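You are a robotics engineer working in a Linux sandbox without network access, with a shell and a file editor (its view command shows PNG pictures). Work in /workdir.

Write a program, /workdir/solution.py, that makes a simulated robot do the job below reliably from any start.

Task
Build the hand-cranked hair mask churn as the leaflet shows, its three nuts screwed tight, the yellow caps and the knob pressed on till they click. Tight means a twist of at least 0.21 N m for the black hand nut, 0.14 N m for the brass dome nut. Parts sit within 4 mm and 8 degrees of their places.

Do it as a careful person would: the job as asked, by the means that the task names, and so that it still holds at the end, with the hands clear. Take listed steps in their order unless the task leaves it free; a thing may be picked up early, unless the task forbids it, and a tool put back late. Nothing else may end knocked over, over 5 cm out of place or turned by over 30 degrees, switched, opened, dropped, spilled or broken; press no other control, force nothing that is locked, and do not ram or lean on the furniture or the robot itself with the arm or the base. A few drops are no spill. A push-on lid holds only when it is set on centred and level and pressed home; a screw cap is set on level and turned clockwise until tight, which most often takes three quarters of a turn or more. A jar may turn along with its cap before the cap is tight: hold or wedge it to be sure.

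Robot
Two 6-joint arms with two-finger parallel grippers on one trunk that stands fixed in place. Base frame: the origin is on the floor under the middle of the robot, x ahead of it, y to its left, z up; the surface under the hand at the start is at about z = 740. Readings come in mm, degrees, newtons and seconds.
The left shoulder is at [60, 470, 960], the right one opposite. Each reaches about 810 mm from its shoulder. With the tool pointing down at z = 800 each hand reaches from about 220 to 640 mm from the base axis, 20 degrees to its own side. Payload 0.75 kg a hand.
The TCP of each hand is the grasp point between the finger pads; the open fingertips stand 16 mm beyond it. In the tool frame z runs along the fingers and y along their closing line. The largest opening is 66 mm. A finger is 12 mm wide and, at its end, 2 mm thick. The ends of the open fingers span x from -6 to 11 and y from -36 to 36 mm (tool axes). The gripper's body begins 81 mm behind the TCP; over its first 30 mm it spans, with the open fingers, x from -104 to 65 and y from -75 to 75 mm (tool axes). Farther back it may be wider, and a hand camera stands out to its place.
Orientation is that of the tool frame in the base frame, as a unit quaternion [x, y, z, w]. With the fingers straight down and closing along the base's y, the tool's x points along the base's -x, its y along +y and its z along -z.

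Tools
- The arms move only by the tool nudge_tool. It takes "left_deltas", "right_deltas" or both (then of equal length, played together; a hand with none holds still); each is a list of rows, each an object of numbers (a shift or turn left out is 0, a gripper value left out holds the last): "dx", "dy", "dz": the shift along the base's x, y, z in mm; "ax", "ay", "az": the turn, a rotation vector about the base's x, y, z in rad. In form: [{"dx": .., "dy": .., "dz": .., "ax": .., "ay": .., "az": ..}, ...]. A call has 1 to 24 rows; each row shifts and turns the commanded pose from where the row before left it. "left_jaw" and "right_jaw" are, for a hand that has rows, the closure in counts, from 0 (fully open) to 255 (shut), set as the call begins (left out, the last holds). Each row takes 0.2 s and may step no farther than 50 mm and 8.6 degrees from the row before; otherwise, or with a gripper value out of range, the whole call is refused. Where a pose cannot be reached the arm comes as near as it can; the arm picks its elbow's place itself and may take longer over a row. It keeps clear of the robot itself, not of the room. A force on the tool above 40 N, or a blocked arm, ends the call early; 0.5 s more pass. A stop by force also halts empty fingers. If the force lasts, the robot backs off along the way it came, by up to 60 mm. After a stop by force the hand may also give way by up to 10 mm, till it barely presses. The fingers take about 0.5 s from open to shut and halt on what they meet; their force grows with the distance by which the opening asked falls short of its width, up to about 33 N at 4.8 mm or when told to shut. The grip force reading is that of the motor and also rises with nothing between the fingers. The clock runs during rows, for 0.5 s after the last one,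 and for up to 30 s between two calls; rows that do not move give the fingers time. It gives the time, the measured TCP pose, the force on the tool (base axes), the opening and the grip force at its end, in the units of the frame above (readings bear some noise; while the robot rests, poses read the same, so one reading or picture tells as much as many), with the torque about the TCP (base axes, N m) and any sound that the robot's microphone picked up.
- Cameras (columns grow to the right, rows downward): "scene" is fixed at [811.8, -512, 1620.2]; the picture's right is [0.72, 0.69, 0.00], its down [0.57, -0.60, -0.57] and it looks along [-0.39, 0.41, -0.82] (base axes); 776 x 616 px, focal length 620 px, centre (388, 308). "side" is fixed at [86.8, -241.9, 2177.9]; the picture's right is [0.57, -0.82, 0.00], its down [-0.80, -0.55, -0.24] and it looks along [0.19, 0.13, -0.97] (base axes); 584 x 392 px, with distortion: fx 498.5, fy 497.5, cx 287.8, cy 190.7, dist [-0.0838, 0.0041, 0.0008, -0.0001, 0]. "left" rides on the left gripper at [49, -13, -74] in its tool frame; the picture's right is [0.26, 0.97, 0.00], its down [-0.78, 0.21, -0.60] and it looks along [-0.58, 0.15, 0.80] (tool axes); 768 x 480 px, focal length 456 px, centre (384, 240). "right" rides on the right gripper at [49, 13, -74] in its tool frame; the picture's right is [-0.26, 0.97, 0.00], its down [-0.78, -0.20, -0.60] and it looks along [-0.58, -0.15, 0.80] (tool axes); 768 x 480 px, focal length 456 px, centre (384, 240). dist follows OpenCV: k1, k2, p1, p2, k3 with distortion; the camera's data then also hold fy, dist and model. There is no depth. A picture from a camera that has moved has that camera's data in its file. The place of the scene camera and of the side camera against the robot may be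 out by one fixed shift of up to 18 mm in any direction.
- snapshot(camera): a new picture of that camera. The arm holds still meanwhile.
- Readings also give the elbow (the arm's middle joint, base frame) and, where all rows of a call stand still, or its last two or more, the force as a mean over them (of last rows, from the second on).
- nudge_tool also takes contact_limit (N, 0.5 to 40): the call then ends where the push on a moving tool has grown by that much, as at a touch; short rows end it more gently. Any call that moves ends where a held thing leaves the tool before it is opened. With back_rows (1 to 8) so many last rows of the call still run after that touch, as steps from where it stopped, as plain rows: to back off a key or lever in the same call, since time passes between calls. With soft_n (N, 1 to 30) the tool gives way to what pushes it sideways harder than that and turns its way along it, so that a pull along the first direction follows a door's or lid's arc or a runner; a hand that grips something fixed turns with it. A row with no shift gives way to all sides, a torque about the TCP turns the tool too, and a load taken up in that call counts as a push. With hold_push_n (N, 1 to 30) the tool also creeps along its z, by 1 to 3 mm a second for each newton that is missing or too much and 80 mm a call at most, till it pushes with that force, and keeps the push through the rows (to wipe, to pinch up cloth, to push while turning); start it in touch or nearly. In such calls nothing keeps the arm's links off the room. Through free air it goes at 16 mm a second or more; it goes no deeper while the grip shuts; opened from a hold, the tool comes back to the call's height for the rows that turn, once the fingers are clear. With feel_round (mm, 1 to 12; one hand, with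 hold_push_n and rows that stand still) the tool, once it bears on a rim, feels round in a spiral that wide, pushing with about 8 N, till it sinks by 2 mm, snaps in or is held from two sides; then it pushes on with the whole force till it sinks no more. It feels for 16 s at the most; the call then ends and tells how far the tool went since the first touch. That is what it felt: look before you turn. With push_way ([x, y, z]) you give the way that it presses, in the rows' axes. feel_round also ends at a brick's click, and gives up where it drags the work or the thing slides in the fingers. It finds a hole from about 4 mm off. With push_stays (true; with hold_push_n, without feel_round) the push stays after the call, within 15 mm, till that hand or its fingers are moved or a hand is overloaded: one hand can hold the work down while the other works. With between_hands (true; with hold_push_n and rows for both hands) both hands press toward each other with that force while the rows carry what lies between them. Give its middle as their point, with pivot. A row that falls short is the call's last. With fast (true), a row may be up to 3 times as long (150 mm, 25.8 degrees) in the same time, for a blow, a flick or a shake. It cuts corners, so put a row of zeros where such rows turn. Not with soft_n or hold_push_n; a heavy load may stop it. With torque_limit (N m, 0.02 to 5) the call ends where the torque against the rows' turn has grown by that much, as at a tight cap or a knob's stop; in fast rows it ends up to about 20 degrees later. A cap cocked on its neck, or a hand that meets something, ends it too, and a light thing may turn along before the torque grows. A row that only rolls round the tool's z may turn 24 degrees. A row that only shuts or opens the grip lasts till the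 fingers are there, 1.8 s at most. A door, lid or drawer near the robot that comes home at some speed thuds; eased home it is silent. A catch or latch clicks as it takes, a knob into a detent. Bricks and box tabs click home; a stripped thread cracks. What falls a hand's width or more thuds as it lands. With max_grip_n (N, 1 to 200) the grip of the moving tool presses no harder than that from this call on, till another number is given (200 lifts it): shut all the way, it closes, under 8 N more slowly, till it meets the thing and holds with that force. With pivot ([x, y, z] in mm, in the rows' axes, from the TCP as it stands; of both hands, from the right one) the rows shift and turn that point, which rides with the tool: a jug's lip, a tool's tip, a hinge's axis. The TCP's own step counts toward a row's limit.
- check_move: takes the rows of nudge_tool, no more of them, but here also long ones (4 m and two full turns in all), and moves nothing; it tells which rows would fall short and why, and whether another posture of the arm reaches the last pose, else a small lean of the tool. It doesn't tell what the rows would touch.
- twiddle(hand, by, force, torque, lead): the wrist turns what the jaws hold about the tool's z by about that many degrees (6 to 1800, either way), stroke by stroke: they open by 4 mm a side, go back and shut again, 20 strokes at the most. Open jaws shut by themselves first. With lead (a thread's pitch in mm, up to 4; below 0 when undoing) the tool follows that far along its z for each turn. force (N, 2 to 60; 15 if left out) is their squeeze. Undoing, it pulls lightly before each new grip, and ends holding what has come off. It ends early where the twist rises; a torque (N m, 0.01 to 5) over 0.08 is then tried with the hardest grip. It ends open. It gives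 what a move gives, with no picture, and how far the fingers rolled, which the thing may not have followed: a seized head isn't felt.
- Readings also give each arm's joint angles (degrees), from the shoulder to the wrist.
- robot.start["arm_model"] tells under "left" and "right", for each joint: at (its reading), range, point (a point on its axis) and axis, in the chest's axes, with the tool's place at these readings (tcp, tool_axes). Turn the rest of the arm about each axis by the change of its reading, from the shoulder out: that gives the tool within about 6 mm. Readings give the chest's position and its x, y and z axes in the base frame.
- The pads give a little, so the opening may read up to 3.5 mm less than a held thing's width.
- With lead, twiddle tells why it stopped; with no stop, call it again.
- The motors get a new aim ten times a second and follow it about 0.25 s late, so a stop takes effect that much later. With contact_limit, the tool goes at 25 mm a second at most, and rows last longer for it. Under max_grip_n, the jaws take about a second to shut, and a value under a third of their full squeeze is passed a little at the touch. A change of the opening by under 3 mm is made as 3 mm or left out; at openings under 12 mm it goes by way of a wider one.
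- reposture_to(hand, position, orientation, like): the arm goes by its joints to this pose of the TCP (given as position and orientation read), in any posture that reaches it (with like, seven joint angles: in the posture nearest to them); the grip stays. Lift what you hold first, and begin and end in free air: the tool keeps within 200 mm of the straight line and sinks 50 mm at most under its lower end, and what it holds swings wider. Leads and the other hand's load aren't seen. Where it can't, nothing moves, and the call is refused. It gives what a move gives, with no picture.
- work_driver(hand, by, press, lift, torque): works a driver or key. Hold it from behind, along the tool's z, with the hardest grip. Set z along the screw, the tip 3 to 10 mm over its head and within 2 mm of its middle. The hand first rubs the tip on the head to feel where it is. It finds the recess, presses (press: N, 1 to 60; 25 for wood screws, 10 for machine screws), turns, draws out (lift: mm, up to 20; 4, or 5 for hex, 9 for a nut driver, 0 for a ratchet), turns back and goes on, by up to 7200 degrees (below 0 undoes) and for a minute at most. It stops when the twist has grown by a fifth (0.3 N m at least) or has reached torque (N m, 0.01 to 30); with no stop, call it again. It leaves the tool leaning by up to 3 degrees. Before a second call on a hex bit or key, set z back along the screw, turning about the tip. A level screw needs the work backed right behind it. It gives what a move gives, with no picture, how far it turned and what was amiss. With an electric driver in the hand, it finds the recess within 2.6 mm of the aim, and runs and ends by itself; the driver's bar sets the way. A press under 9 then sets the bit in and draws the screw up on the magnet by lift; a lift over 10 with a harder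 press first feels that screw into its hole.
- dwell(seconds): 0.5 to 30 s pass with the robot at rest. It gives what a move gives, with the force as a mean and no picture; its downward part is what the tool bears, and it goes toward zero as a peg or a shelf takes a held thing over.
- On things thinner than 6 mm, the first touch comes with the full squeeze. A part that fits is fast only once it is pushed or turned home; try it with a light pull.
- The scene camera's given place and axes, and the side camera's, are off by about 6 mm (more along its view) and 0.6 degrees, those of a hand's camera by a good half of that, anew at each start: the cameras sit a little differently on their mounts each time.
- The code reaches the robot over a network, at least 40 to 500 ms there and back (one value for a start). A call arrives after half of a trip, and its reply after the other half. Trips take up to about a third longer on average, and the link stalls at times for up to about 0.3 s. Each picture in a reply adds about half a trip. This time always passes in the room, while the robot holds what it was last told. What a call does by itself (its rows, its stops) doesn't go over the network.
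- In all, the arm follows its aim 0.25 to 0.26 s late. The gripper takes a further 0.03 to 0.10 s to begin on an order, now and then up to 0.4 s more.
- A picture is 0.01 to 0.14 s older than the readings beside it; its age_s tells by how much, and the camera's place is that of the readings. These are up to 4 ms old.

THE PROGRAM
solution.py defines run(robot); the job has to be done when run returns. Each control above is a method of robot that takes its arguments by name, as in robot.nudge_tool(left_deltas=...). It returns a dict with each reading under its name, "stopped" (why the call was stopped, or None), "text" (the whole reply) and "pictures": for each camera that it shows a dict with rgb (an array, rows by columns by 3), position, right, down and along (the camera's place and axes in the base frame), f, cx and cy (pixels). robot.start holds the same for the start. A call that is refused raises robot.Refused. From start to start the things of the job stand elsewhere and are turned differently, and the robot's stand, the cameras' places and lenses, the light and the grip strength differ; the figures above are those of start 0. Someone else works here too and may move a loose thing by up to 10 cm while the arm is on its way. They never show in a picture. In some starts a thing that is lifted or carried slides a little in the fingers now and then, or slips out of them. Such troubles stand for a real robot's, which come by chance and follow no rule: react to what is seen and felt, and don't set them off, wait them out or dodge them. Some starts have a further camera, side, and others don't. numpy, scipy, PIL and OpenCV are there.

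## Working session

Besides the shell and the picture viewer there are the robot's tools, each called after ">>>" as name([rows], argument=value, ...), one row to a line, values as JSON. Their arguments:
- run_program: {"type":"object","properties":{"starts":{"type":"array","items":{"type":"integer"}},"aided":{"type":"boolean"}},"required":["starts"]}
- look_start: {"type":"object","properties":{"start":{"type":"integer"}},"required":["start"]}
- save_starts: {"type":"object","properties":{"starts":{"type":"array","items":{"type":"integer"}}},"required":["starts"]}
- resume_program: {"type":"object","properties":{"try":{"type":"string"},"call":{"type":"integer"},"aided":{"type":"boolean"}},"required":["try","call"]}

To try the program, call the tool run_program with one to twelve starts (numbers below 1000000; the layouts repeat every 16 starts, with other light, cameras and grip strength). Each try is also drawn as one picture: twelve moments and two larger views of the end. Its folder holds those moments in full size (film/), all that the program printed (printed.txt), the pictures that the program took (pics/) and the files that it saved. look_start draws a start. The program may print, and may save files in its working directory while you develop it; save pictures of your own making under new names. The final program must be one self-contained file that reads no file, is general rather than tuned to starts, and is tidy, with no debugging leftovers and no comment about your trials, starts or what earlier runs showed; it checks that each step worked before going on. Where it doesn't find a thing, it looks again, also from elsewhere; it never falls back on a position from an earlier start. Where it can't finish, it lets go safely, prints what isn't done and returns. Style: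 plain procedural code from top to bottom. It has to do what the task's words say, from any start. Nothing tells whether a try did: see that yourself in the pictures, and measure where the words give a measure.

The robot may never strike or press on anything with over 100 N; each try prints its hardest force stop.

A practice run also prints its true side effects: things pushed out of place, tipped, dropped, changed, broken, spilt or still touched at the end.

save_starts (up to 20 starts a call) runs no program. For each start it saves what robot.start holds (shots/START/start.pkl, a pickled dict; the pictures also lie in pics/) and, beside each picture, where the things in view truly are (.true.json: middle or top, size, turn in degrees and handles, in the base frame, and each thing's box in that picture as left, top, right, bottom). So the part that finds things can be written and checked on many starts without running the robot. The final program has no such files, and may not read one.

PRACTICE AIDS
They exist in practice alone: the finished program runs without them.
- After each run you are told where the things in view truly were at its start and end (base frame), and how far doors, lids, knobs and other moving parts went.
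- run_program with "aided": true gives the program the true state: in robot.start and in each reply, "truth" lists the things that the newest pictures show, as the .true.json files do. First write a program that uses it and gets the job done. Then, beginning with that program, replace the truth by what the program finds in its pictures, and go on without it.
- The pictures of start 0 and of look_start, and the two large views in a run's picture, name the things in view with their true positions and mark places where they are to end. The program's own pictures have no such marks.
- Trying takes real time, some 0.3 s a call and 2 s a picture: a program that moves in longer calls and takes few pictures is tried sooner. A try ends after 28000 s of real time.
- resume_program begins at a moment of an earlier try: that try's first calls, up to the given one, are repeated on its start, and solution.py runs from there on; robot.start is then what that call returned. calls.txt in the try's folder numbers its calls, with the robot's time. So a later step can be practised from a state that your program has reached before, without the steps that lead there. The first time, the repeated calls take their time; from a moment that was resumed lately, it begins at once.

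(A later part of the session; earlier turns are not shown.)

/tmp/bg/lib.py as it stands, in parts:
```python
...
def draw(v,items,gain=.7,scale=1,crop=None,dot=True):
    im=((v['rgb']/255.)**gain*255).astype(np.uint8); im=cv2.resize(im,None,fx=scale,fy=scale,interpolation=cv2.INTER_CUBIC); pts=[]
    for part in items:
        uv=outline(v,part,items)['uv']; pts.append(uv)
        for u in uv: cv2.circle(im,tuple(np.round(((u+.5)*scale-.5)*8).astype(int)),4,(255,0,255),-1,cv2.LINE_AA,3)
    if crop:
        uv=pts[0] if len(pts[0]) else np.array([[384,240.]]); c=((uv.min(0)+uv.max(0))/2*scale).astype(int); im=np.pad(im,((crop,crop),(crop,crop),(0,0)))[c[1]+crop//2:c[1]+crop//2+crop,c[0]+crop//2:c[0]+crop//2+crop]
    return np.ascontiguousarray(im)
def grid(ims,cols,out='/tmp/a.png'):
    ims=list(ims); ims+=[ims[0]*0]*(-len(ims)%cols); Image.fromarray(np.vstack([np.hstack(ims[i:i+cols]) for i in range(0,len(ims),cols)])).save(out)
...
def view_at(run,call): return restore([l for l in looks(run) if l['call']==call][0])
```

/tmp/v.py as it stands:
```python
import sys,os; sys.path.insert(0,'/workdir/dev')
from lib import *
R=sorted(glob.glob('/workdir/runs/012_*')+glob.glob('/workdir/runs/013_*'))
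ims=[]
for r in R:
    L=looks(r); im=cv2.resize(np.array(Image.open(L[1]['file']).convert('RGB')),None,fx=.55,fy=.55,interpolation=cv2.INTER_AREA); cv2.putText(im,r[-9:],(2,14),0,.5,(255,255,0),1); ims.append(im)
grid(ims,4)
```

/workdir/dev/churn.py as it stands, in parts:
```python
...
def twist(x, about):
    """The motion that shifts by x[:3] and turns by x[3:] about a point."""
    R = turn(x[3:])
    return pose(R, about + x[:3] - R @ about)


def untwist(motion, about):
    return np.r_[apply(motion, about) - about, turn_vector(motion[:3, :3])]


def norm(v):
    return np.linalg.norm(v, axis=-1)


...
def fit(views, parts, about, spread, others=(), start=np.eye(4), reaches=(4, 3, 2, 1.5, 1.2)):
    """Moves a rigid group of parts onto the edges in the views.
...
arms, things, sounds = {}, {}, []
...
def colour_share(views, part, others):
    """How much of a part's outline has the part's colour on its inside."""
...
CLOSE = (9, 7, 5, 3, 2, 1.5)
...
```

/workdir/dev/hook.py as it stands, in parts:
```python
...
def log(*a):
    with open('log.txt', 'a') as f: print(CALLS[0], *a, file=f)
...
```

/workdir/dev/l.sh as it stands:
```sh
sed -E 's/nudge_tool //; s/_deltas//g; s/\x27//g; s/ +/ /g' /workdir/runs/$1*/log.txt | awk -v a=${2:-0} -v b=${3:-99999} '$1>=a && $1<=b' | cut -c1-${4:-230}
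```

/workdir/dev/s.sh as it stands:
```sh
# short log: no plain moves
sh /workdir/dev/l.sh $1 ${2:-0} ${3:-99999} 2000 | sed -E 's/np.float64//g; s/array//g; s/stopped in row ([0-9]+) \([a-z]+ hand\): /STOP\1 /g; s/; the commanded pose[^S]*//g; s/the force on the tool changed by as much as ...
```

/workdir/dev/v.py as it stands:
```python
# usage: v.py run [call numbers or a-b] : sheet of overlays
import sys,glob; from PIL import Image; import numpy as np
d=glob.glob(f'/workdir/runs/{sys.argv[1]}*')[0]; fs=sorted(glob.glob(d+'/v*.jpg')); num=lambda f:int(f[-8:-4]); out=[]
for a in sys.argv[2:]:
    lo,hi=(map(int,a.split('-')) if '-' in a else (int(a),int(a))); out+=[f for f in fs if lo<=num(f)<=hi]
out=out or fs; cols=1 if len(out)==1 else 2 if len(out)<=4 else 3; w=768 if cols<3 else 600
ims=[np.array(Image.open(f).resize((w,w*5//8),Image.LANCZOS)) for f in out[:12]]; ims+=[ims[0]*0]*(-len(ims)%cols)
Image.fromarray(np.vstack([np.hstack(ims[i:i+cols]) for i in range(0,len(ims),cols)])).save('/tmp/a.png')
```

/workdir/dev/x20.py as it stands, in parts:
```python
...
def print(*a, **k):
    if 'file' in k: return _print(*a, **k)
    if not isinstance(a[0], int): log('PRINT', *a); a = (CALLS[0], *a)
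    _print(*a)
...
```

View /tmp/a.png

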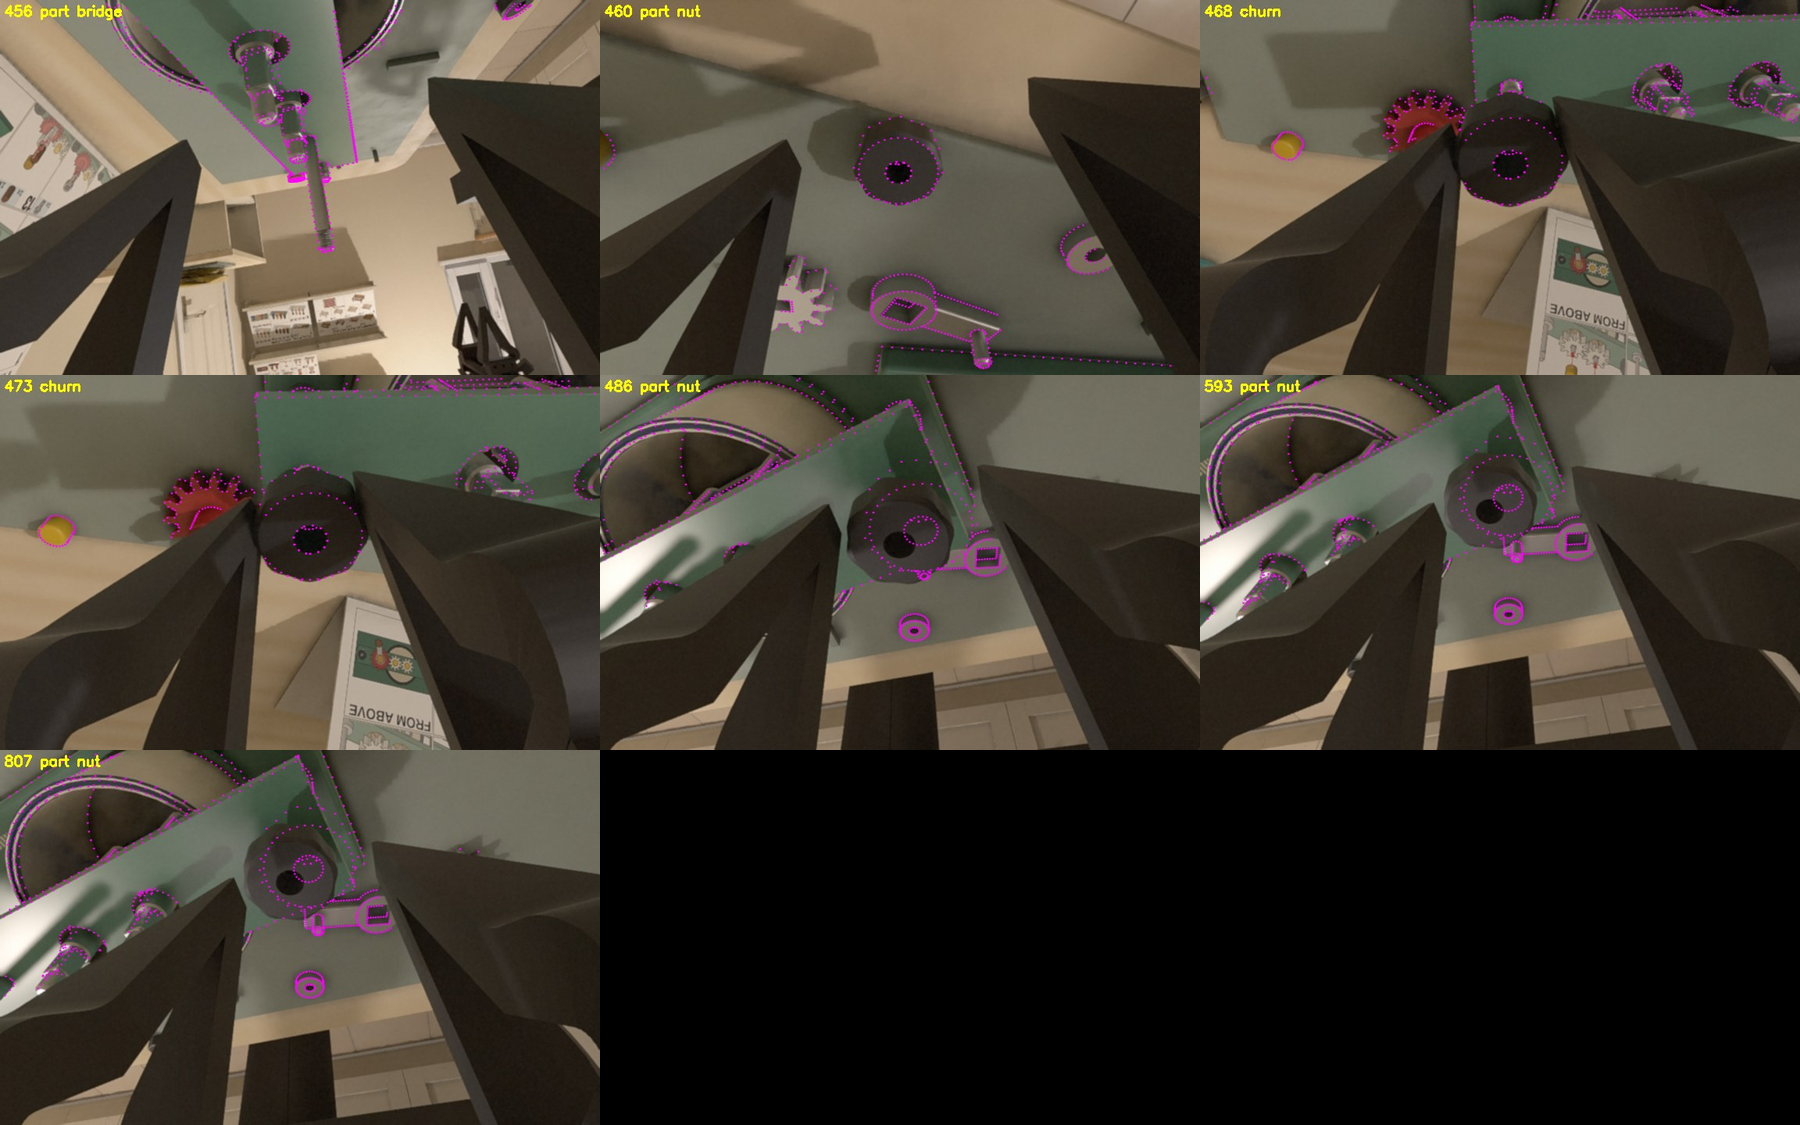

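View /workdir/runs/036_start19/film.png

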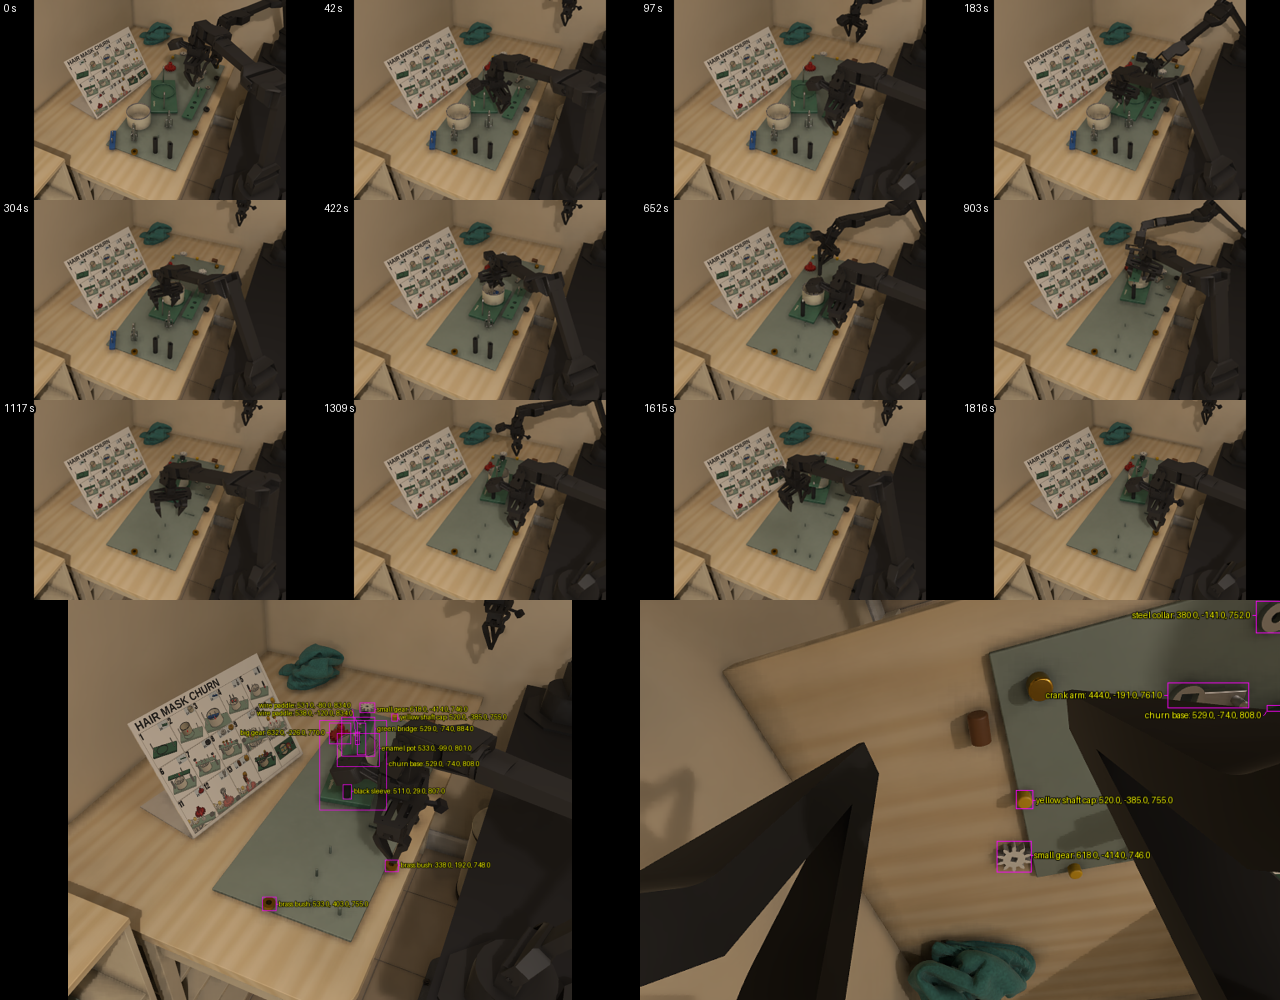

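```bash
cd /workdir; grep -E "DONE|PRINT|slid" runs/036_start17/log.txt | cut -c1-160; sh dev/s.sh 036_start17 770 960 200
```

```text
71 slid [489.5  10.1 748. ] [457.5 -25.9 748. ] [455.2 -24.5 748.8] 570 591
95 DONE 0 pot t=228 11:47
139 DONE 1 bar t=318 11:49
169 DONE 2 paddle t=374 11:51
196 DONE 3 paddle t=427 11:53
246 DONE 4 sleeve t=526 11:56
285 DONE 5 sleeve t=603 11:58
308 slid [454.9 -26.1 747.6] [454.9  73.9 747.6] [452.2  76.7 747.4] 604 615
369 DONE 6 bridge t=765 12:02
457 DONE 7 nut t=963 12:09
483 slid [450.7  77.2 747.8] [454.7  13.2 747.8] [455.2  12.8 747.4] 560 616
562 DONE 8 nut t=1187 12:16
591 DONE 9 collar t=1239 12:17
625 DONE 10 bush t=1309 12:19
655 DONE 11 bush t=1369 12:20
682 DONE 12 gear t=1427 12:20
727 DONE 13 gear t=1525 12:23
784 DONE 14 cap t=1663 12:31
872 PRINT Trouble: the cap 2 does not go into its place.
887 PRINT Trouble: the cap 2 lies the other way round.
934 DONE 15 cap t=2007 12:41
1109 DONE 16 big gear t=2316 12:56
1134 DONE 17 crank t=2371 12:57
1161 slid [455.3  13.3 747.7] [455.3 -70.7 747.7] [454.5 -70.6 747.7] 601 560
1234 DONE 18 dome nut t=2604 13:06
1261 DONE 19 knob t=2661 13:08
1263 PRINT The churn is built.
770 grip True ((0.97), 42) [-0.1 0.2 -0.5] [-0. -0.7 0.1]
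770 churn True ((0.71), 330) [-0.8 -0.5 0. ] [-0. -0. 0.] z -0.3
770 part paddle True 0.56 [ 0. -0.2 0. ] [ 0.1 0.1 -0.4] at [ 4.3 0.3 34. ] tool [-46.7 13.5 152.8]
772 hover 16 [-0.5 0.5 15.9]
773 grip True ((0.98), 42) [-0.1 -0. 0.2] [-0. -0.4 0.1]
773 churn True ((0.69), 361) [0.1 0.5 0.1] [-0. -0. 0.] z -0.1
773 aimed cap right [-0.2 0.2 15.7] mine [ 3.5 -0.8 151.7] yaw -138.5 tilt 0.5 true [-416. 134. 1.] yaw 86.0 tilt 90 z [-12. 14.] | host mine [ 4.2 0.1 85.5] yaw -93.4 tilt 0.2 true [ 4. 0. 86.] yaw 0
775 lower 2 True [0.8 0.5 2.6] [1. 1.4 2.1]
776 lower 0.5 True [ 0.9 0.4 -0. ] [-2.4 -3.5 2.1]
777 bear 24 [ 2.9 1.1 127.9] [ 2.7 3.5 26.5]
778 bear 33 [ 2.8 1.5 127.6] [ 8.8 10.8 36.9]
779 {right: 23} t=1657 r p=[452.6 17.3 898.1] F=[-2.9 -3.3 0.3] w=16.8 g=33.2 STOP18 the force on the tool passed its limit at 40 N (the readings are from after the stop)
779 bear 42 [ 2.7 1.5 127.9] [-2.9 -3.3 0.3]
784 churn True ((0.69), 499) [ 0.3 -0.8 -0.3] [-0.1 -0.1 -0.1] z -0.4
784 part cap True 0.93 [ 1.1 0.3 -0.9] [ 0. -0.2 0. ] at [ 5.3 -1.1 128.1] tool [ 35.6 -35.4 33.8]
784 part cap True 0.81 [ 0.3 -0.8 -0. ] [-0. 0. -0.] at [ 4.2 -0.4 129. ] tool [ 35.2 -34.2 32.8]
784 verify cap 0.81 mine [ 4.2 -0.4 136. ] yaw -136.8 tilt 0.0 true [-415. 133. 1.] yaw 86.0 tilt 90 z [-12. 14.]
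784 DONE 14 cap t=1663 12:31
784 plan cap 2 [454.3 11.6] 9.0 [(right, (2.1), tilt, 65, ([ 419., -366., 757.])), (right, (3.9), tilt, 50, ([454.6, 56.9, 876.5]))]
787 part cap 2 True 0.73 [-1. -0.1 -0.6] [ 1.8 0. -4. ] at [-422.7 128.6 -0.1] tool [-19.9 21.1 10.4]
787 wrong way cap 0 1
791 {right: 1, max_grip_n: 200, right_jaw: 255} t=1681 r p=[ 323.2 -389.7 755.9] F=[-3.3 -1. 3.5] w=16.8 g=33.0 
794 grip True ((0.81), 46) [ 0.2 0.1 -1.4] [ 0. -0.5 -0.1]
795 hover 9 [-5.7 7. 0.1]
798 lower -1 True [0.1 1.1 0.5] [-7.7 -2.4 16.4]
804 part cap 2 True 0.56 [-0.2 -0.2 0. ] [ 0. 1.4 -0.2] at [-377.4 29. 8.7] tool [-21.2 18.9 17. ]
804 wrong way cap 0 1
808 {right: 1, max_grip_n: 200, right_jaw: 255} t=1710 r p=[ 441.7 -363.9 759.8] F=[-6.8 -1.4 3.2] w=16.8 g=33.0 
812 grip True ((0.7), 53) [-0.9 0.1 0.3] [-0. 0.4 0.3]
812 churn True ((0.73), 388) [-0.2 0.6 -0.4] [0. 0.2 0.2] z -0.8
812 part paddle 2 True 0.5 [ 0.3 -0. -0. ] [-0.1 -0.2 0.5] at [44.8 -0.3 34. ] tool [-45.2 44.2 126.3]
816 hover 16 [-0.2 0.5 15.2]
817 grip True ((0.81), 53) [ 0.2 0.2 -0.3] [ 0. 0.2 -0. ]
817 churn True ((0.89), 126) [-0.5 0.3 -0.5] [-0. 0. 0.] z -1.3
817 aimed cap 2 right [-0.4 0.3 15.7] mine [ 45.1 0.2 151.7] yaw -27.6 tilt 0.5 true [ 46. -1. 151.] yaw -25.0 tilt 178 z [143. 158.] | host mine [45. -0.3 85.5] yaw -87.8 tilt 0.2 true [46. -2. 86.] 
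819 lower 2 False [ 1.5 -0.6 9.5] [-1.6 -0.4 5.5]
822 grip True ((0.74), 53) [-0.2 -0.2 0.2] [ 0. 0. -0.1]
822 churn True ((0.72), 389) [-0.9 -0.4 0.5] [ 0. 0. -0.] z -0.7
822 part paddle 2 True 0.52 [0.2 0.3 0. ] [-0.2 0.1 -0.4] at [45.2 -0.5 34. ] tool [-46.4 42.3 125.5]
825 hover 16 [ 0.1 0.6 15.7]
826 grip True ((0.8), 53) [-0. -0.1 0.1] [ 0. -0.1 -0.1]
826 churn True ((0.93), 120) [0.1 0.2 0.4] [ 0. -0. -0.] z -0.3
826 aimed cap 2 right [-0.1 0.4 15.2] mine [ 46. -0.3 151.2] yaw -28.1 tilt 0.3 true [ 46. 1. 151.] yaw -26.0 tilt 178 z [143. 158.] | host mine [45.5 -0.6 85.5] yaw -88.1 tilt 0.4 true [46. -1. 86.] 
828 lower 2 False [1.2 0.5 8.7] [-1.2 1.1 6.5]
832 grip True ((0.72), 53) [-0. 0.3 -0. ] [-0. -0.1 0.3]
832 churn True ((0.71), 381) [-0. -0.6 -0.1] [-0.1 0. 0.2] z -0.5
832 part paddle 2 True 0.5 [0.1 0.4 0. ] [0.2 0. 0.4] at [45.6 -0.5 34. ] tool [-44.9 45.2 125.5]
835 hover 16 [ 0.8 0.3 17.8]
836 grip True ((0.76), 53) [-0. -0.2 0.1] [ 0. -0.1 -0.4]
836 churn True ((0.92), 103) [0.2 0.2 0.4] [ 0. -0. -0.] z -0.0
836 aimed cap 2 right [ 0.5 0.2 17.3] mine [ 47.6 -1.5 153.3] yaw -27.6 tilt 0.3 true [ 48. 0. 153.] yaw -25.0 tilt 178 z [145. 160.] | host mine [45.7 -0.7 85.5] yaw -87.8 tilt 0.2 true [46. -1. 86.]
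838 lower 2 False [2.9 0.9 8.4] [-0.8 0.8 6.2]
842 grip True ((0.72), 53) [-0.1 0.2 0.1] [ 0. -0.1 -0.1]
842 churn True ((0.7), 365) [ 0. -0.1 -0.2] [0.1 0. 0.1] z -0.2
842 part paddle 2 True 0.58 [-1.8 0.9 -0. ] [ 0.1 -0.1 0.2] at [46.4 1.3 34. ] tool [-43.1 41.7 127.5]
845 hover 16 [-0.6 -0.7 16.1]
846 grip True ((0.81), 53) [ 0.1 -0.2 -0.1] [ 0. 0.1 -0.1]
846 churn True ((0.89), 124) [ 0.3 -0.3 -0.2] [-0. -0. -0.] z -0.4
846 aimed cap 2 right [-0.8 -0.4 16.3] mine [ 44.7 1.7 152.3] yaw -27.5 tilt 0.2 true [ 45. 3. 152.] yaw -25.0 tilt 178 z [144. 159.] | host mine [46.5 1.2 85.5] yaw -87.6 tilt 0.1 true [46. -1. 86.] 
848 lower 2 False [ 0.3 -0. 8.4] [-1.2 2.3 8.7]
852 grip True ((0.75), 53) [-0.1 -0.1 0.1] [-0. -0.1 0.4]
852 churn True ((0.71), 392) [-0.7 0. -0.4] [-0. 0. 0.] z -0.8
852 part paddle 2 True 0.52 [-0. -0.1 -0. ] [-0.1 -0. 0.6] at [46.3 1.3 34. ] tool [-47.5 45. 125.2]
855 hover 16 [ 0.3 -0.5 15.5]
856 grip True ((0.72), 53) [-0. 0.3 0.1] [ 0.1 -0.1 -0.7]
856 churn True ((0.88), 139) [ 0.1 -0.1 0.1] [-0. -0. -0.] z -0.8
856 aimed cap 2 right [ 0.5 -0.2 15.4] mine [ 47.8 1.9 151.4] yaw -26.2 tilt 1.0 true [ 47. 3. 151.] yaw -24.0 tilt 178 z [144. 158.] | host mine [46.5 1.3 85.5] yaw -87.0 tilt 0.2 true [46. -1. 86.] 
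858 lower 2 False [2.5 1.4 8.7] [-1.1 0. 6.2]
862 grip True ((0.79), 53) [-0.1 -0.1 0.2] [-0. -0.1 0.4]
862 churn True ((0.7), 397) [-0.3 0. -0.3] [ 0. 0. -0.] z -1.1
862 part paddle 2 True 0.52 [ 0.2 -0.3 -0. ] [-0. -0. -0.6] at [46.1 1.1 34. ] tool [-46.2 41.9 125.7]
866 hover 16 [-0.3 -0.5 15.9]
867 grip True ((0.82), 53) [ 0.2 -0.2 -0.3] [ 0. -0.1 0.1]
867 churn True ((0.9), 124) [0.3 0.2 0.6] [ 0. -0. -0.] z -0.5
868 hover 16 [ 0.2 0.1 16.1]
869 grip True ((0.76), 53) [ 0.1 -0.2 -0.1] [ 0. 0.1 -0.2]
869 churn True ((0.91), 121) [-0.1 0.1 -0. ] [-0. -0. 0.] z -0.6
869 aimed cap 2 right [-0.1 -0.1 16.2] mine [ 45.9 -0.1 152.2] yaw -27.1 tilt 0.4 true [ 46. 1. 152.] yaw -25.0 tilt 179 z [144. 159.] | host mine [46.3 1.1 85.5] yaw -87.6 tilt 0.2 true [46. -1. 86.]
871 lower 2 False [ 1.5 -1.2 8.7] [-0.7 0.7 5.5]
872 PRINT Trouble: the cap 2 does not go into its place.
876 grip True ((0.69), 53) [-0. 0.3 0. ] [-0. -0.4 0.4]
878 hover 9 [-0.5 0. 8.7]
879 lower -1 True [-0.2 -0.2 -0.1] [-1.7 -3.2 2.5]
884 plan cap 2 [452.5 11.9] 2.0 [(left, (2.0), tilt, 30, ([453.1, 57.1, 876.4]))]
887 part cap 2 True 0.91 [ 1.2 -0.8 -0.3] [ 0. 0. -0.] at [-145.6 104.4 -0.2] tool [-16. 14.7 52. ]
887 wrong way cap 0.23 1
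887 PRINT Trouble: the cap 2 lies the other way round.
891 plan cap 2 [452.5 11.9] 23.4 [(right, (13.1), tilt, 140, ([312., -7., 757.])), (left, (7.3), tilt, 50, ([453.1, 57.1, 876.4]))]
891 plan cap 2 [452.5 51.9] 23.3 [(right, (13.0), tilt, -130, ([312., -7., 757.])), (left, (7.3), tilt, 50, ([452.5, 96.9, 876.4]))]
891 plan cap 2 [476.5 -52.1] 23.0 [(right, (13.1), tilt, 140, ([312., -7., 757.])), (left, (6.9), tilt, 50, ([468.7, -7.8, 876.4]))]
894 part cap 2 True 0.71 [-1.2 1.1 -0.4] [-2.1 -2.7 -0. ] at [-144.5 105.6 13.4] tool [ -6. -7. -38.4]
894 wrong way cap -0.39 1
898 {right: 1, max_grip_n: 200, right_jaw: 255} t=1916 r p=[ 346.5 -115.8 760.6] F=[-2.9 -7.8 4. ] w=16.8 g=32.6 
903 grip True ((0.7), 90) [-1.1 -0.6 -1.7] [ 0.1 10.3 0.6]
904 hover 9 [-4.7 -7.9 0.2]
905 lower -1 True [-0.2 0.8 0.3] [-2.8 -3.7 3.1]
914 part cap 2 True 0.77 [ 1.4 5.4 -0.2] [-1.2 0. 0.2] at [-13.9 139.3 9.1] tool [ -9.4 -17.5 29.8]
914 wrong way cap 0 1
918 {left: 1, max_grip_n: 200, left_jaw: 255} t=1975 l p=[317.6 18. 760.7] F=[-1.9 2.2 3.2] w=16.8 g=33.1 
923 grip True ((0.97), 46) [-0.3 -0.2 0.3] [ 0.1 -0.8 -1. ]
923 churn True ((0.65), 471) [2. 1.2 0.4] [ 0.1 -0.3 0.2] z -0.1
923 part paddle 2 True 0.44 [ 1.1 1.1 -0. ] [-0.1 0.2 -0.2] at [47.2 -0. 34. ] tool [-46.7 17.4 124.4]
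925 hover 16 [ 0.7 0.1 16.5]
926 grip True ((0.82), 45) [-0. 0.2 -0. ] [ 0. -0.3 -0.2]
926 churn True ((0.62), 265) [ 0.4 -0.2 0.3] [ 0. -0. -0.1] z 0.1
926 aimed cap 2 left [ 0.8 -0.1 16.3] mine [ 47.7 0.3 152.3] yaw 107.5 tilt 0.8 true [ 49. 1. 152.] yaw 116.0 tilt 1 z [145. 160.] | host mine [47.4 -0.2 85.5] yaw -87.8 tilt 0.4 true [46. -1. 86.] ya
928 lower 2 True [1.2 0.4 0.7] [-3.5 1.1 1.2]
928 lower 0.5 True [1.2 0.4 0.7] [-3.5 1.1 1.2]
929 {left: 12} t=2001 l p=[458. 66.1 890.9] F=[ 2.5 -3.1 27.4] w=16.8 g=32.6 heard: snap
929 bear 24 [ 46.9 0.9 127.5] [ 2.5 -3.1 27.4]
934 churn True ((0.73), 681) [0.2 0.4 0. ] [-0. -0.1 0.1] z 0.2
934 part cap 2 True 0.88 [-0.1 0.8 -0.6] [-0.2 -0.1 -0. ] at [ 45.8 0.2 128.4] tool [-17.8 -39.4 22.2]
934 part cap 2 True 0.43 [-0.3 0.2 -0. ] [0. 0.1 0. ] at [ 45.2 0.3 129. ] tool [-18.2 -40. 21.5]
934 verify cap 2 0.43 mine [ 45.2 0.3 136. ] yaw 107.0 tilt 0.1 true [ 47. 1. 136.] yaw 115.0 tilt 1 z [128. 143.]
934 DONE 15 cap t=2007 12:41
934 plan big gear [455.1 13.4] 1.2 [(right, (1.2), tilt, 20, ([454.3, -31.6, 864.2]))]
940 part big gear True 0.87 [-0.2 -0.6 0.4] [-0. -0.1 -0.2] at [-217.6 -125. -0.6] tool [-8.8 36.7 61.6]
949 {right: 1, max_grip_n: 200, right_jaw: 255} t=2045 r p=[ 572.1 -198.5 778.9] F=[8.2 2.9 0.3] w=22.1 g=32.9 
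953 grip True ((0.52), 343) [ 8.1 -0. 21.8] [-0.3 -0.1 -0.7]
953 churn True ((0.74), 271) [-1.3 -0.8 -0.5] [ 0. 0.2 -0.6] z -0.4
957 hover 63 [ 0.2 -0.3 65.1]
958 grip True ((0.48), 341) [ 0. 0. -0.2] [-0. 0.2 -0.4]
958 churn True ((0.78), 112) [-0. -0.2 -0.2] [-0. 0. 0.1] z -0.5
958 aimed big gear right [ 0.3 -0.2 65.5] mine [-44.4 -0.2 203.5] yaw 0.5 tilt 0.3 true [-44. -4. 226.] yaw 177.0 tilt 1 z [204. 249.] | host | cam [ -5. 70.3 109.3]
```

```bash
cd /workdir; sh dev/l.sh 036_start17 779 779 600; sh dev/s.sh 036_start17 958 1110 170; python3 dev/v.py 036_start17 940-958
```

```text
779 {right: 23} t=1657 r p=[452.6 17.3 898.1] F=[-2.9 -3.3 0.3] w=16.8 g=33.2 stopped in row 18 (right hand): the force on the tool passed its limit at 40 N (the readings are from after the stop); the commanded pose is now the measured one heard: snap
779 bear 42 [ 2.7 1.5 127.9] [-2.9 -3.3 0.3]
958 grip True ((0.48), 341) [ 0. 0. -0.2] [-0. 0.2 -0.4]
958 churn True ((0.78), 112) [-0. -0.2 -0.2] [-0. 0. 0.1] z -0.5
958 aimed big gear right [ 0.3 -0.2 65.5] mine [-44.4 -0.2 203.5] yaw 0.5 tilt 0.3 true [-44. -4. 226.] yaw 177.0 tilt 1 z [204. 249.] | host | cam [ -5. 70.3 109.3]
961 lower 49 True [ 0.1 0.9 45.3] [3.7 5.2 2.1]
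963 lower 15 False [ 0.3 2.3 30.9] [-3.5 -1.3 14.9]
964 lower 6 False [ 0.4 2.1 30.9] [-2.5 -0.8 15. ]
967 lower 6 False [ 0.7 -1. 32. ] [-3. -2.1 14.5]
969 lower 6 False [ 3.7 -5.2 31.9] [-7.3 -8.9 12.7]
972 lower 6 False [ 7.3 -6.1 32.2] [ 1.9 3.5 11.2]
974 lower 6 False [ 6.4 -4.7 32.2] [-2.8 -3.5 8. ]
976 lower 6 False [ 5.6 -2.1 32. ] [5.1 7.9 6.4]
978 lower 6 False [ 5.9 -2.4 32.2] [-4.3 -4.9 8.7]
981 lower 6 False [ 8.4 -4.2 32.2] [ 2.4 3.9 10.6]
984 grip True ((0.54), 338) [-0. -0.4 -0.5] [ 0.4 -0.2 0.7]
984 churn True ((0.75), 292) [-0.7 -0.4 0.1] [-0. 0. -0.3] z -0.4
988 hover 63 [-0.1 0.6 62.9]
989 grip True ((0.53), 344) [-0.1 0.1 0.5] [ 0. -0. 0.8]
989 churn True ((0.53), 159) [ 0.3 -0.1 -0. ] [ 0. 0. -0.1] z -0.4
989 aimed big gear right [ 0.3 0.6 62.5] mine [-44.4 0.6 200.5] yaw -0.5 tilt 0.1 true [-44. -2. 223.] yaw 178.0 tilt 5 z [198. 248.] | host | cam [ -4.9 70.1 109.6]
991 lower 49 True [ 0.3 1.2 46. ] [ 8.8 10.2 1.2]
994 lower 15 True [-0.1 2.6 15.9] [-2.3 -1.5 6.8]
995 lower 6 False [ 0. 2.3 14.6] [-3.3 -3.9 12.6]
999 lower 6 False [-0.3 1.9 11. ] [-3.7 -4.6 9.6]
1003 lower 6 False [ 0.1 2.4 10.4] [-0.9 -0.7 11.5]
1007 lower 6 True [-0.6 2. 6.8] [-0.4 -0.3 7.1]
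1007 lower 6 True [-0.6 2. 6.8] [-0.4 -0.3 7.1]
1009 lower 0.5 False [-0.7 2. 3.3] [-1.2 -0.7 7.6]
1012 grip True ((0.49), 344) [ 0.1 0.1 -0.7] [ 0.2 -0.1 0.1]
1012 churn True ((0.76), 309) [0.2 0.7 1.5] [ 0. -0. 0.] z 1.0
1017 hover 63 [ 0.4 -0.7 62.2]
1018 grip True ((0.51), 353) [0.2 0.4 0.4] [-0.4 -0. 0.8]
1018 churn True ((0.56), 142) [-0.3 -0. -0.1] [-0. 0. 0.] z 0.9
1019 hover 63 [-0.5 0.2 64.3]
1020 grip True ((0.51), 350) [ 0.2 0.2 -0. ] [-0.2 0.4 -0.1]
1020 churn True ((0.61), 143) [-0. 0. 0.] [-0. -0. 0.] z 1.0
1020 aimed big gear right [-0.4 0.5 64.2] mine [-43.9 0.2 202.2] yaw 0.1 tilt 0.8 true [-43. -3. 226.] yaw 179.0 tilt 3 z [202. 250.] | host | cam [ -6.6 68.5 109.8]
1023 lower 49 True [ 1.4 -0. 49.2] [ 7.8 10.9 1.4]
1027 lower 15 False [ 3.6 -3.9 30.5] [ 0. 0.5 11.3]
1028 lower 6 False [ 5.8 -7.1 30.8] [ 1.4 2.8 12.4]
1030 lower 6 False [ 6. -5.9 30.9] [ 2.5 4.3 18.5]
1032 lower 6 False [ 5.3 -6.2 30.8] [-4.2 -5.5 9.7]
1035 lower 6 False [ 7.2 -6.2 30.9] [3.2 5. 9.4]
1037 lower 6 False [ 4.2 -5.3 30.6] [ 3.1 4.2 13.3]
1040 lower 6 False [ 5.6 -7.1 30.6] [ 1.5 2.9 12. ]
1042 lower 6 False [ 3. -6.3 30.5] [-5.5 -7.3 6.8]
1045 lower 6 False [ 3.7 -6.6 30.8] [ 3. 4. 10.]
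1048 grip True ((0.54), 341) [ 0.2 -0.1 -0.5] [-0.1 -0.1 -0.3]
1048 churn True ((0.77), 291) [ 0.5 -0.3 -0.8] [-0. 0. -0.1] z 0.2
1055 hover 63 [-0.2 -0.5 63.8]
1056 grip True ((0.52), 338) [ 0.1 -0. -0.2] [-0.3 0.6 0.4]
1056 churn True ((0.79), 126) [0.2 0.1 0.2] [-0. -0. 0.1] z 0.4
1056 aimed big gear right [-0.4 -0.1 63.8] mine [-46.4 -0.3 201.8] yaw -0.6 tilt 0.6 true [-45. -4. 224.] yaw 179.0 tilt 3 z [200. 248.] | host | cam [ -4.7 69.4 108.4]
1059 lower 49 True [-1. 0.2 48.2] [8. 9.5 2.1]
1062 lower 15 False [ 1.6 -2. 32. ] [ 1.2 2.4 14.2]
1063 lower 6 False [ 3.3 -4.3 31.8] [ 1.7 2.9 13.7]
1065 lower 6 False [ 5.7 -4.6 31.9] [-1. -0.1 21.8]
1067 lower 6 False [ 4.2 -7.5 31.6] [-3.1 -5. 15.7]
1069 lower 6 False [ 4.2 -5. 32.1] [6.5 7.7 7.4]
1071 lower 6 False [ 4.1 -4.6 31.9] [-4.4 -5.8 12.2]
1074 lower 6 False [ 6.2 -3.4 31.7] [ 2.3 2.6 11.8]
1076 lower 6 False [ 5.3 -3.9 32.1] [-4.7 -6.5 10.4]
1079 lower 6 False [ 7.3 -3.7 31.7] [ 1.3 3. 12.7]
1082 grip True ((0.53), 341) [ 0.2 -0.1 -0.6] [0.5 0.1 0.4]
1082 churn True ((0.76), 295) [0.1 0.1 0. ] [ 0. -0. -0.1] z 0.4
1086 hover 63 [ 0.5 0.1 62.6]
1087 grip True ((0.52), 339) [-0.3 -0. 0. ] [-0.2 -0.7 -0.1]
1087 churn True ((0.66), 140) [-0.3 0. -0.1] [-0. -0. 0.1] z 0.3
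1087 aimed big gear right [ 0.5 -0.3 62.8] mine [-44.3 1.1 200.8] yaw 0.3 tilt 0.6 true [-43. -3. 223.] yaw -180.0 tilt 3 z [199. 247.] | host | cam [ -6. 70.1 107.3]
1089 lower 49 True [ 0. 1.1 46.2] [5. 7.9 1.7]
1092 lower 15 False [ 0. 1.7 30.3] [-4.2 -2.4 15.8]
1093 lower 6 False [ 0.2 1.6 30.3] [-2.6 -3. 16.2]
1097 lower 6 False [-0.7 3.2 11. ] [-7.3 -7. 6.5]
1101 lower 6 True [-0.4 3.4 6.4] [-2.1 -0.6 9.7]
1101 lower 6 True [-0.4 3.4 6.4] [-2.1 -0.6 9.7]
1103 lower 0.5 True [-0.5 3.5 -0.1] [-0.6 1.7 6.9]
1109 churn True ((0.7), 737) [0.8 0.6 0.3] [-0.1 -0. 0.3] z 0.6
1109 part big gear True 0.81 [-0.1 0.5 -0.7] [ 0.4 0.3 -0.2] at [-44.5 0.1 115.3] tool [-9.8 42.3 62.8]
1109 part big gear True 0.79 [-0.6 0.4 -0.1] [ 0.5 0.3 -0. ] at [-44.6 0.7 115.9] tool [-9.6 41.7 62.2]
1109 verify big gear 0.79 mine [-44.4 0.5 137.9] yaw -0.4 tilt 0.6 true [-44. 0. 138.] yaw 179.0 tilt 0 z [116. 160.]
1109 DONE 16 big gear t=2316 12:56
1109 plan crank [454.5 13.1] 1.6 [(right, (1.6), tilt, 20, ([453.6, -31.3, 898.8]))]
```

View /tmp/a.png

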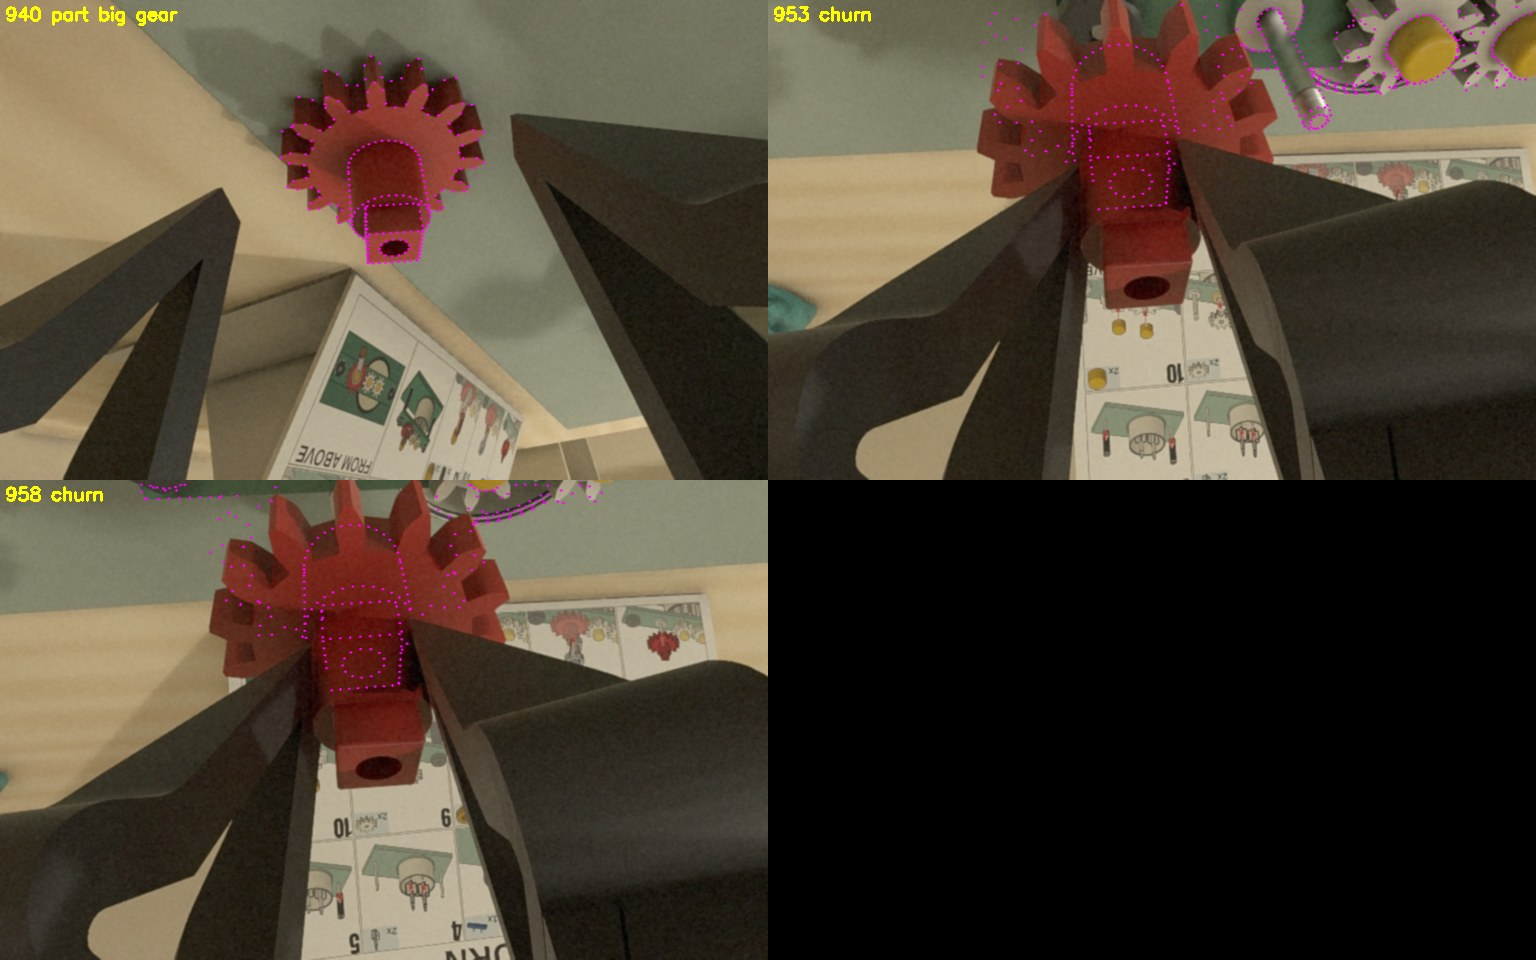

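```bash
cd /workdir/dev; export OMP_NUM_THREADS=1; cat > t_tmp.py <<'E'
from lib import *
v=view_at('036_start17',953); h=v['hand']; arm=arms[h]; part=things[arm['held']]; own=[dict(v,T=arm['mount'])]; pads=np.array([3.,0,10])
ims=[draw(own[0],[dict(part,T=arm['grip'])])]
down=-v['tool'][2,:3]*[1,0,1]
for slide in [0,1.5,3,4.5,6,9,12,18,21,22.5,24]:
    g=twist(np.r_[slide*down,0,0,0],pads)@arm['grip']
    m,s,n,_=fit(own,[dict(part,T=g)],pads,[1.5,.5,1.2,.01,.02,.03],reaches=CLOSE[1:]); print(slide,round(s,2),n,untwist(m,pads)*[1,1,1,57,57,57], round(colour_share(own,dict(part,T=m@g),[]),2))
    if slide==0: ims.append(draw(own[0],[dict(part,T=m@g)]))
grid(ims,2)
E
python3 t_tmp.py; sh l.sh 036_start17 940 953 200
```

```text
0 0.44 310 [-0.   -0.09  0.34  0.04 -0.14 -0.06] 0.43
1.5 0.44 309 [-0.04 -0.05 -0.26 -0.04 -0.09 -0.05] 0.41
3 0.43 313 [-0.42  0.03  0.54 -0.03 -0.21  0.06] 0.42
4.5 0.44 307 [-0.14 -0.09  0.42  0.34  0.33 -0.33] 0.47
6 0.49 305 [ 0.04 -0.2  -0.38  0.05  0.39  0.57] 0.49
9 0.46 308 [ 0.23  0.27 -0.47  0.21  0.25 -0.76] 0.47
12 0.45 318 [-0.13  0.02  0.12  0.13  0.11 -0.82] 0.46
18 0.47 325 [ 0.14 -0.04 -0.37 -0.32 -0.04  0.16] 0.44
21 0.48 335 [-0.03 -0.13 -0.26 -0.03 -0.25 -0.24] 0.49
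22.5 0.51 340 [ 0.11 -0.22 -0.09  0.09  0.41 -0.24] 0.48
24 0.52 345 [ 0.27 -0.03 -0.71 -0.19 -0.11 -0.52] 0.51
940 part big gear True 0.87 [-0.2 -0.6 0.4] [-0. -0.1 -0.2] at [-217.6 -125. -0.6] tool [-8.8 36.7 61.6]
941 {right: 5, right_jaw: 116} t=2029 r p=[ 581.7 -202.4 803.6] F=[-7.9 -3.2 1.1] w=35.8 g=0.0 
942 {right: 7} t=2031 r p=[ 589.5 -206. 800.5] F=[ 5.2 -1.3 12.5] w=35.8 g=0.4 
943 {right: 7} t=2033 r p=[ 586.6 -203.3 800.3] F=[-1.1 -3.7 18.5] w=35.8 g=0.0 
944 {right: 7} t=2036 r p=[ 586.7 -202.9 800.2] F=[-3.1 -5.9 20.8] w=36.1 g=0.4 
945 {right: 7} t=2038 r p=[ 586. -202.6 800. ] F=[-5.7 -6. 23.6] w=36.1 g=1.8 
946 {right: 7} t=2040 r p=[ 576.7 -200.1 778.3] F=[ 4.7 0.6 10.5] w=35.6 g=0.1 
947 {right: 8} t=2042 r p=[ 574.4 -199.5 778.6] F=[-6.5 -3.4 7.2] w=35.8 g=0.0 
948 {right: 2} t=2044 r p=[ 572.7 -199.8 778.9] F=[-0.3 -0.6 0.1] w=35.8 g=0.2 
949 {right: 1, max_grip_n: 200, right_jaw: 255} t=2045 r p=[ 572.1 -198.5 778.9] F=[8.2 2.9 0.3] w=22.1 g=32.9 
950 {right: 6} t=2047 r p=[ 567.5 -199.3 809.3] F=[ 0.1 0. -4.9] w=22.1 g=33.3 
951 {right: 24} t=2052 r p=[443.7 -84.9 980.7] F=[1.1 1. 1.8] w=22.1 g=33.0 
952 {right: 2} t=2054 r p=[443.6 -84.9 963.1] F=[ 0.6 -0.1 1.8] w=22.1 g=33.1 
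953 grip True (np.float64(0.52), 343) [ 8.1 -0. 21.8] [-0.3 -0.1 -0.7]
953 churn True (np.float64(0.74), 271) [-1.3 -0.8 -0.5] [ 0. 0.2 -0.6] z -0.4
```

View /tmp/a.png

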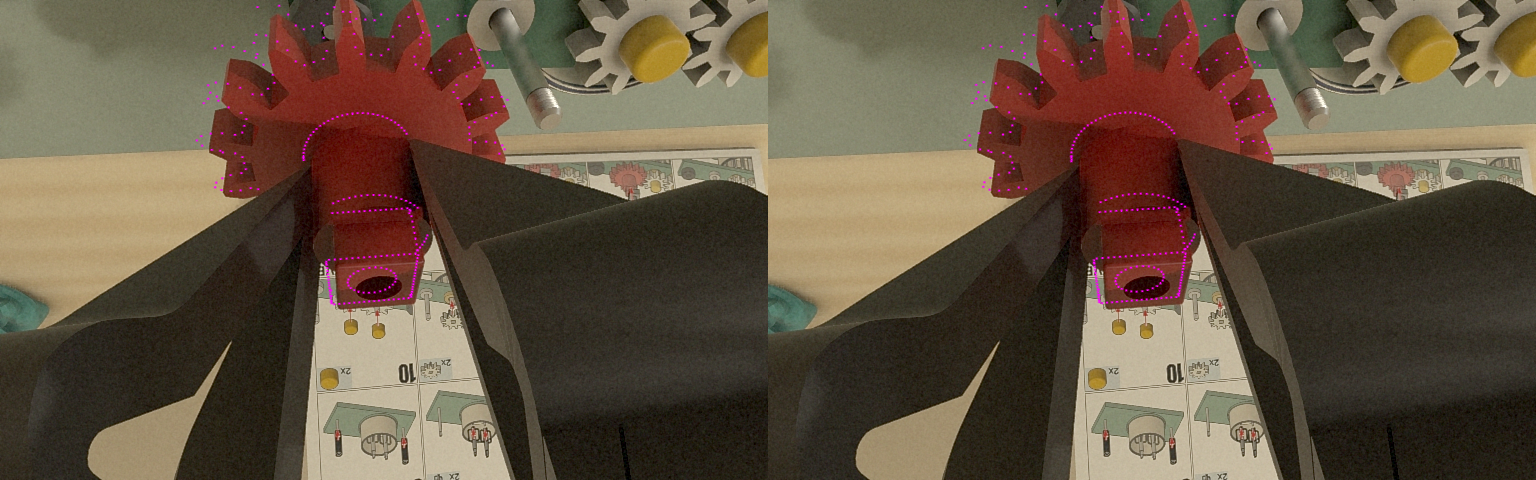

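```bash
cd /workdir/dev; export OMP_NUM_THREADS=1; cat > t_tmp.py <<'E'
import re,glob,collections,numpy as np
D=collections.defaultdict(list)
for r in sorted(glob.glob('/workdir/runs/03[0-6]_*')):
    key=None
    for l in open(r+'/log.txt'):
        m=re.match(r'(\d+) plan (.+?) \[',l)
        m=re.match(r'(\d+) part (.+?) (True|False)',l)
        if m and 'g=' not in l: last=m.group(2)
        if "_jaw': 255" in l and 'max_grip_n' in l: key=last if 'last' in dir() else None
        m=re.match(r'(\d+) grip (\w+) \(np.float64\(([\d.]+)\), (\d+)\) \[(.+?)\] \[(.+?)\]',l)
        if m:
            d=np.linalg.norm(list(map(float,m.group(5).split()))); a=np.linalg.norm(list(map(float,m.group(6).split()))); s=float(m.group(3))
            D[key.removesuffix(' 2')].append(s)
            if d>2.5 or a>4 or s<.55: print(r[-12:],m.group(1),key,s,m.group(4),m.group(5),'|',m.group(6))
for k,v in D.items(): print(k,len(v),np.percentile(v,[0,10,50,90]))
E
python3 t_tmp.py
```

```text
Traceback (most recent call last):
  File "/workdir/dev/t_tmp.py", line 5, in <module>
    for l in open(r+'/log.txt'):
             ~~~~^^^^^^^^^^^^^^
FileNotFoundError: [Errno 2] No such file or directory: '/workdir/runs/030_start2/log.txt'
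```

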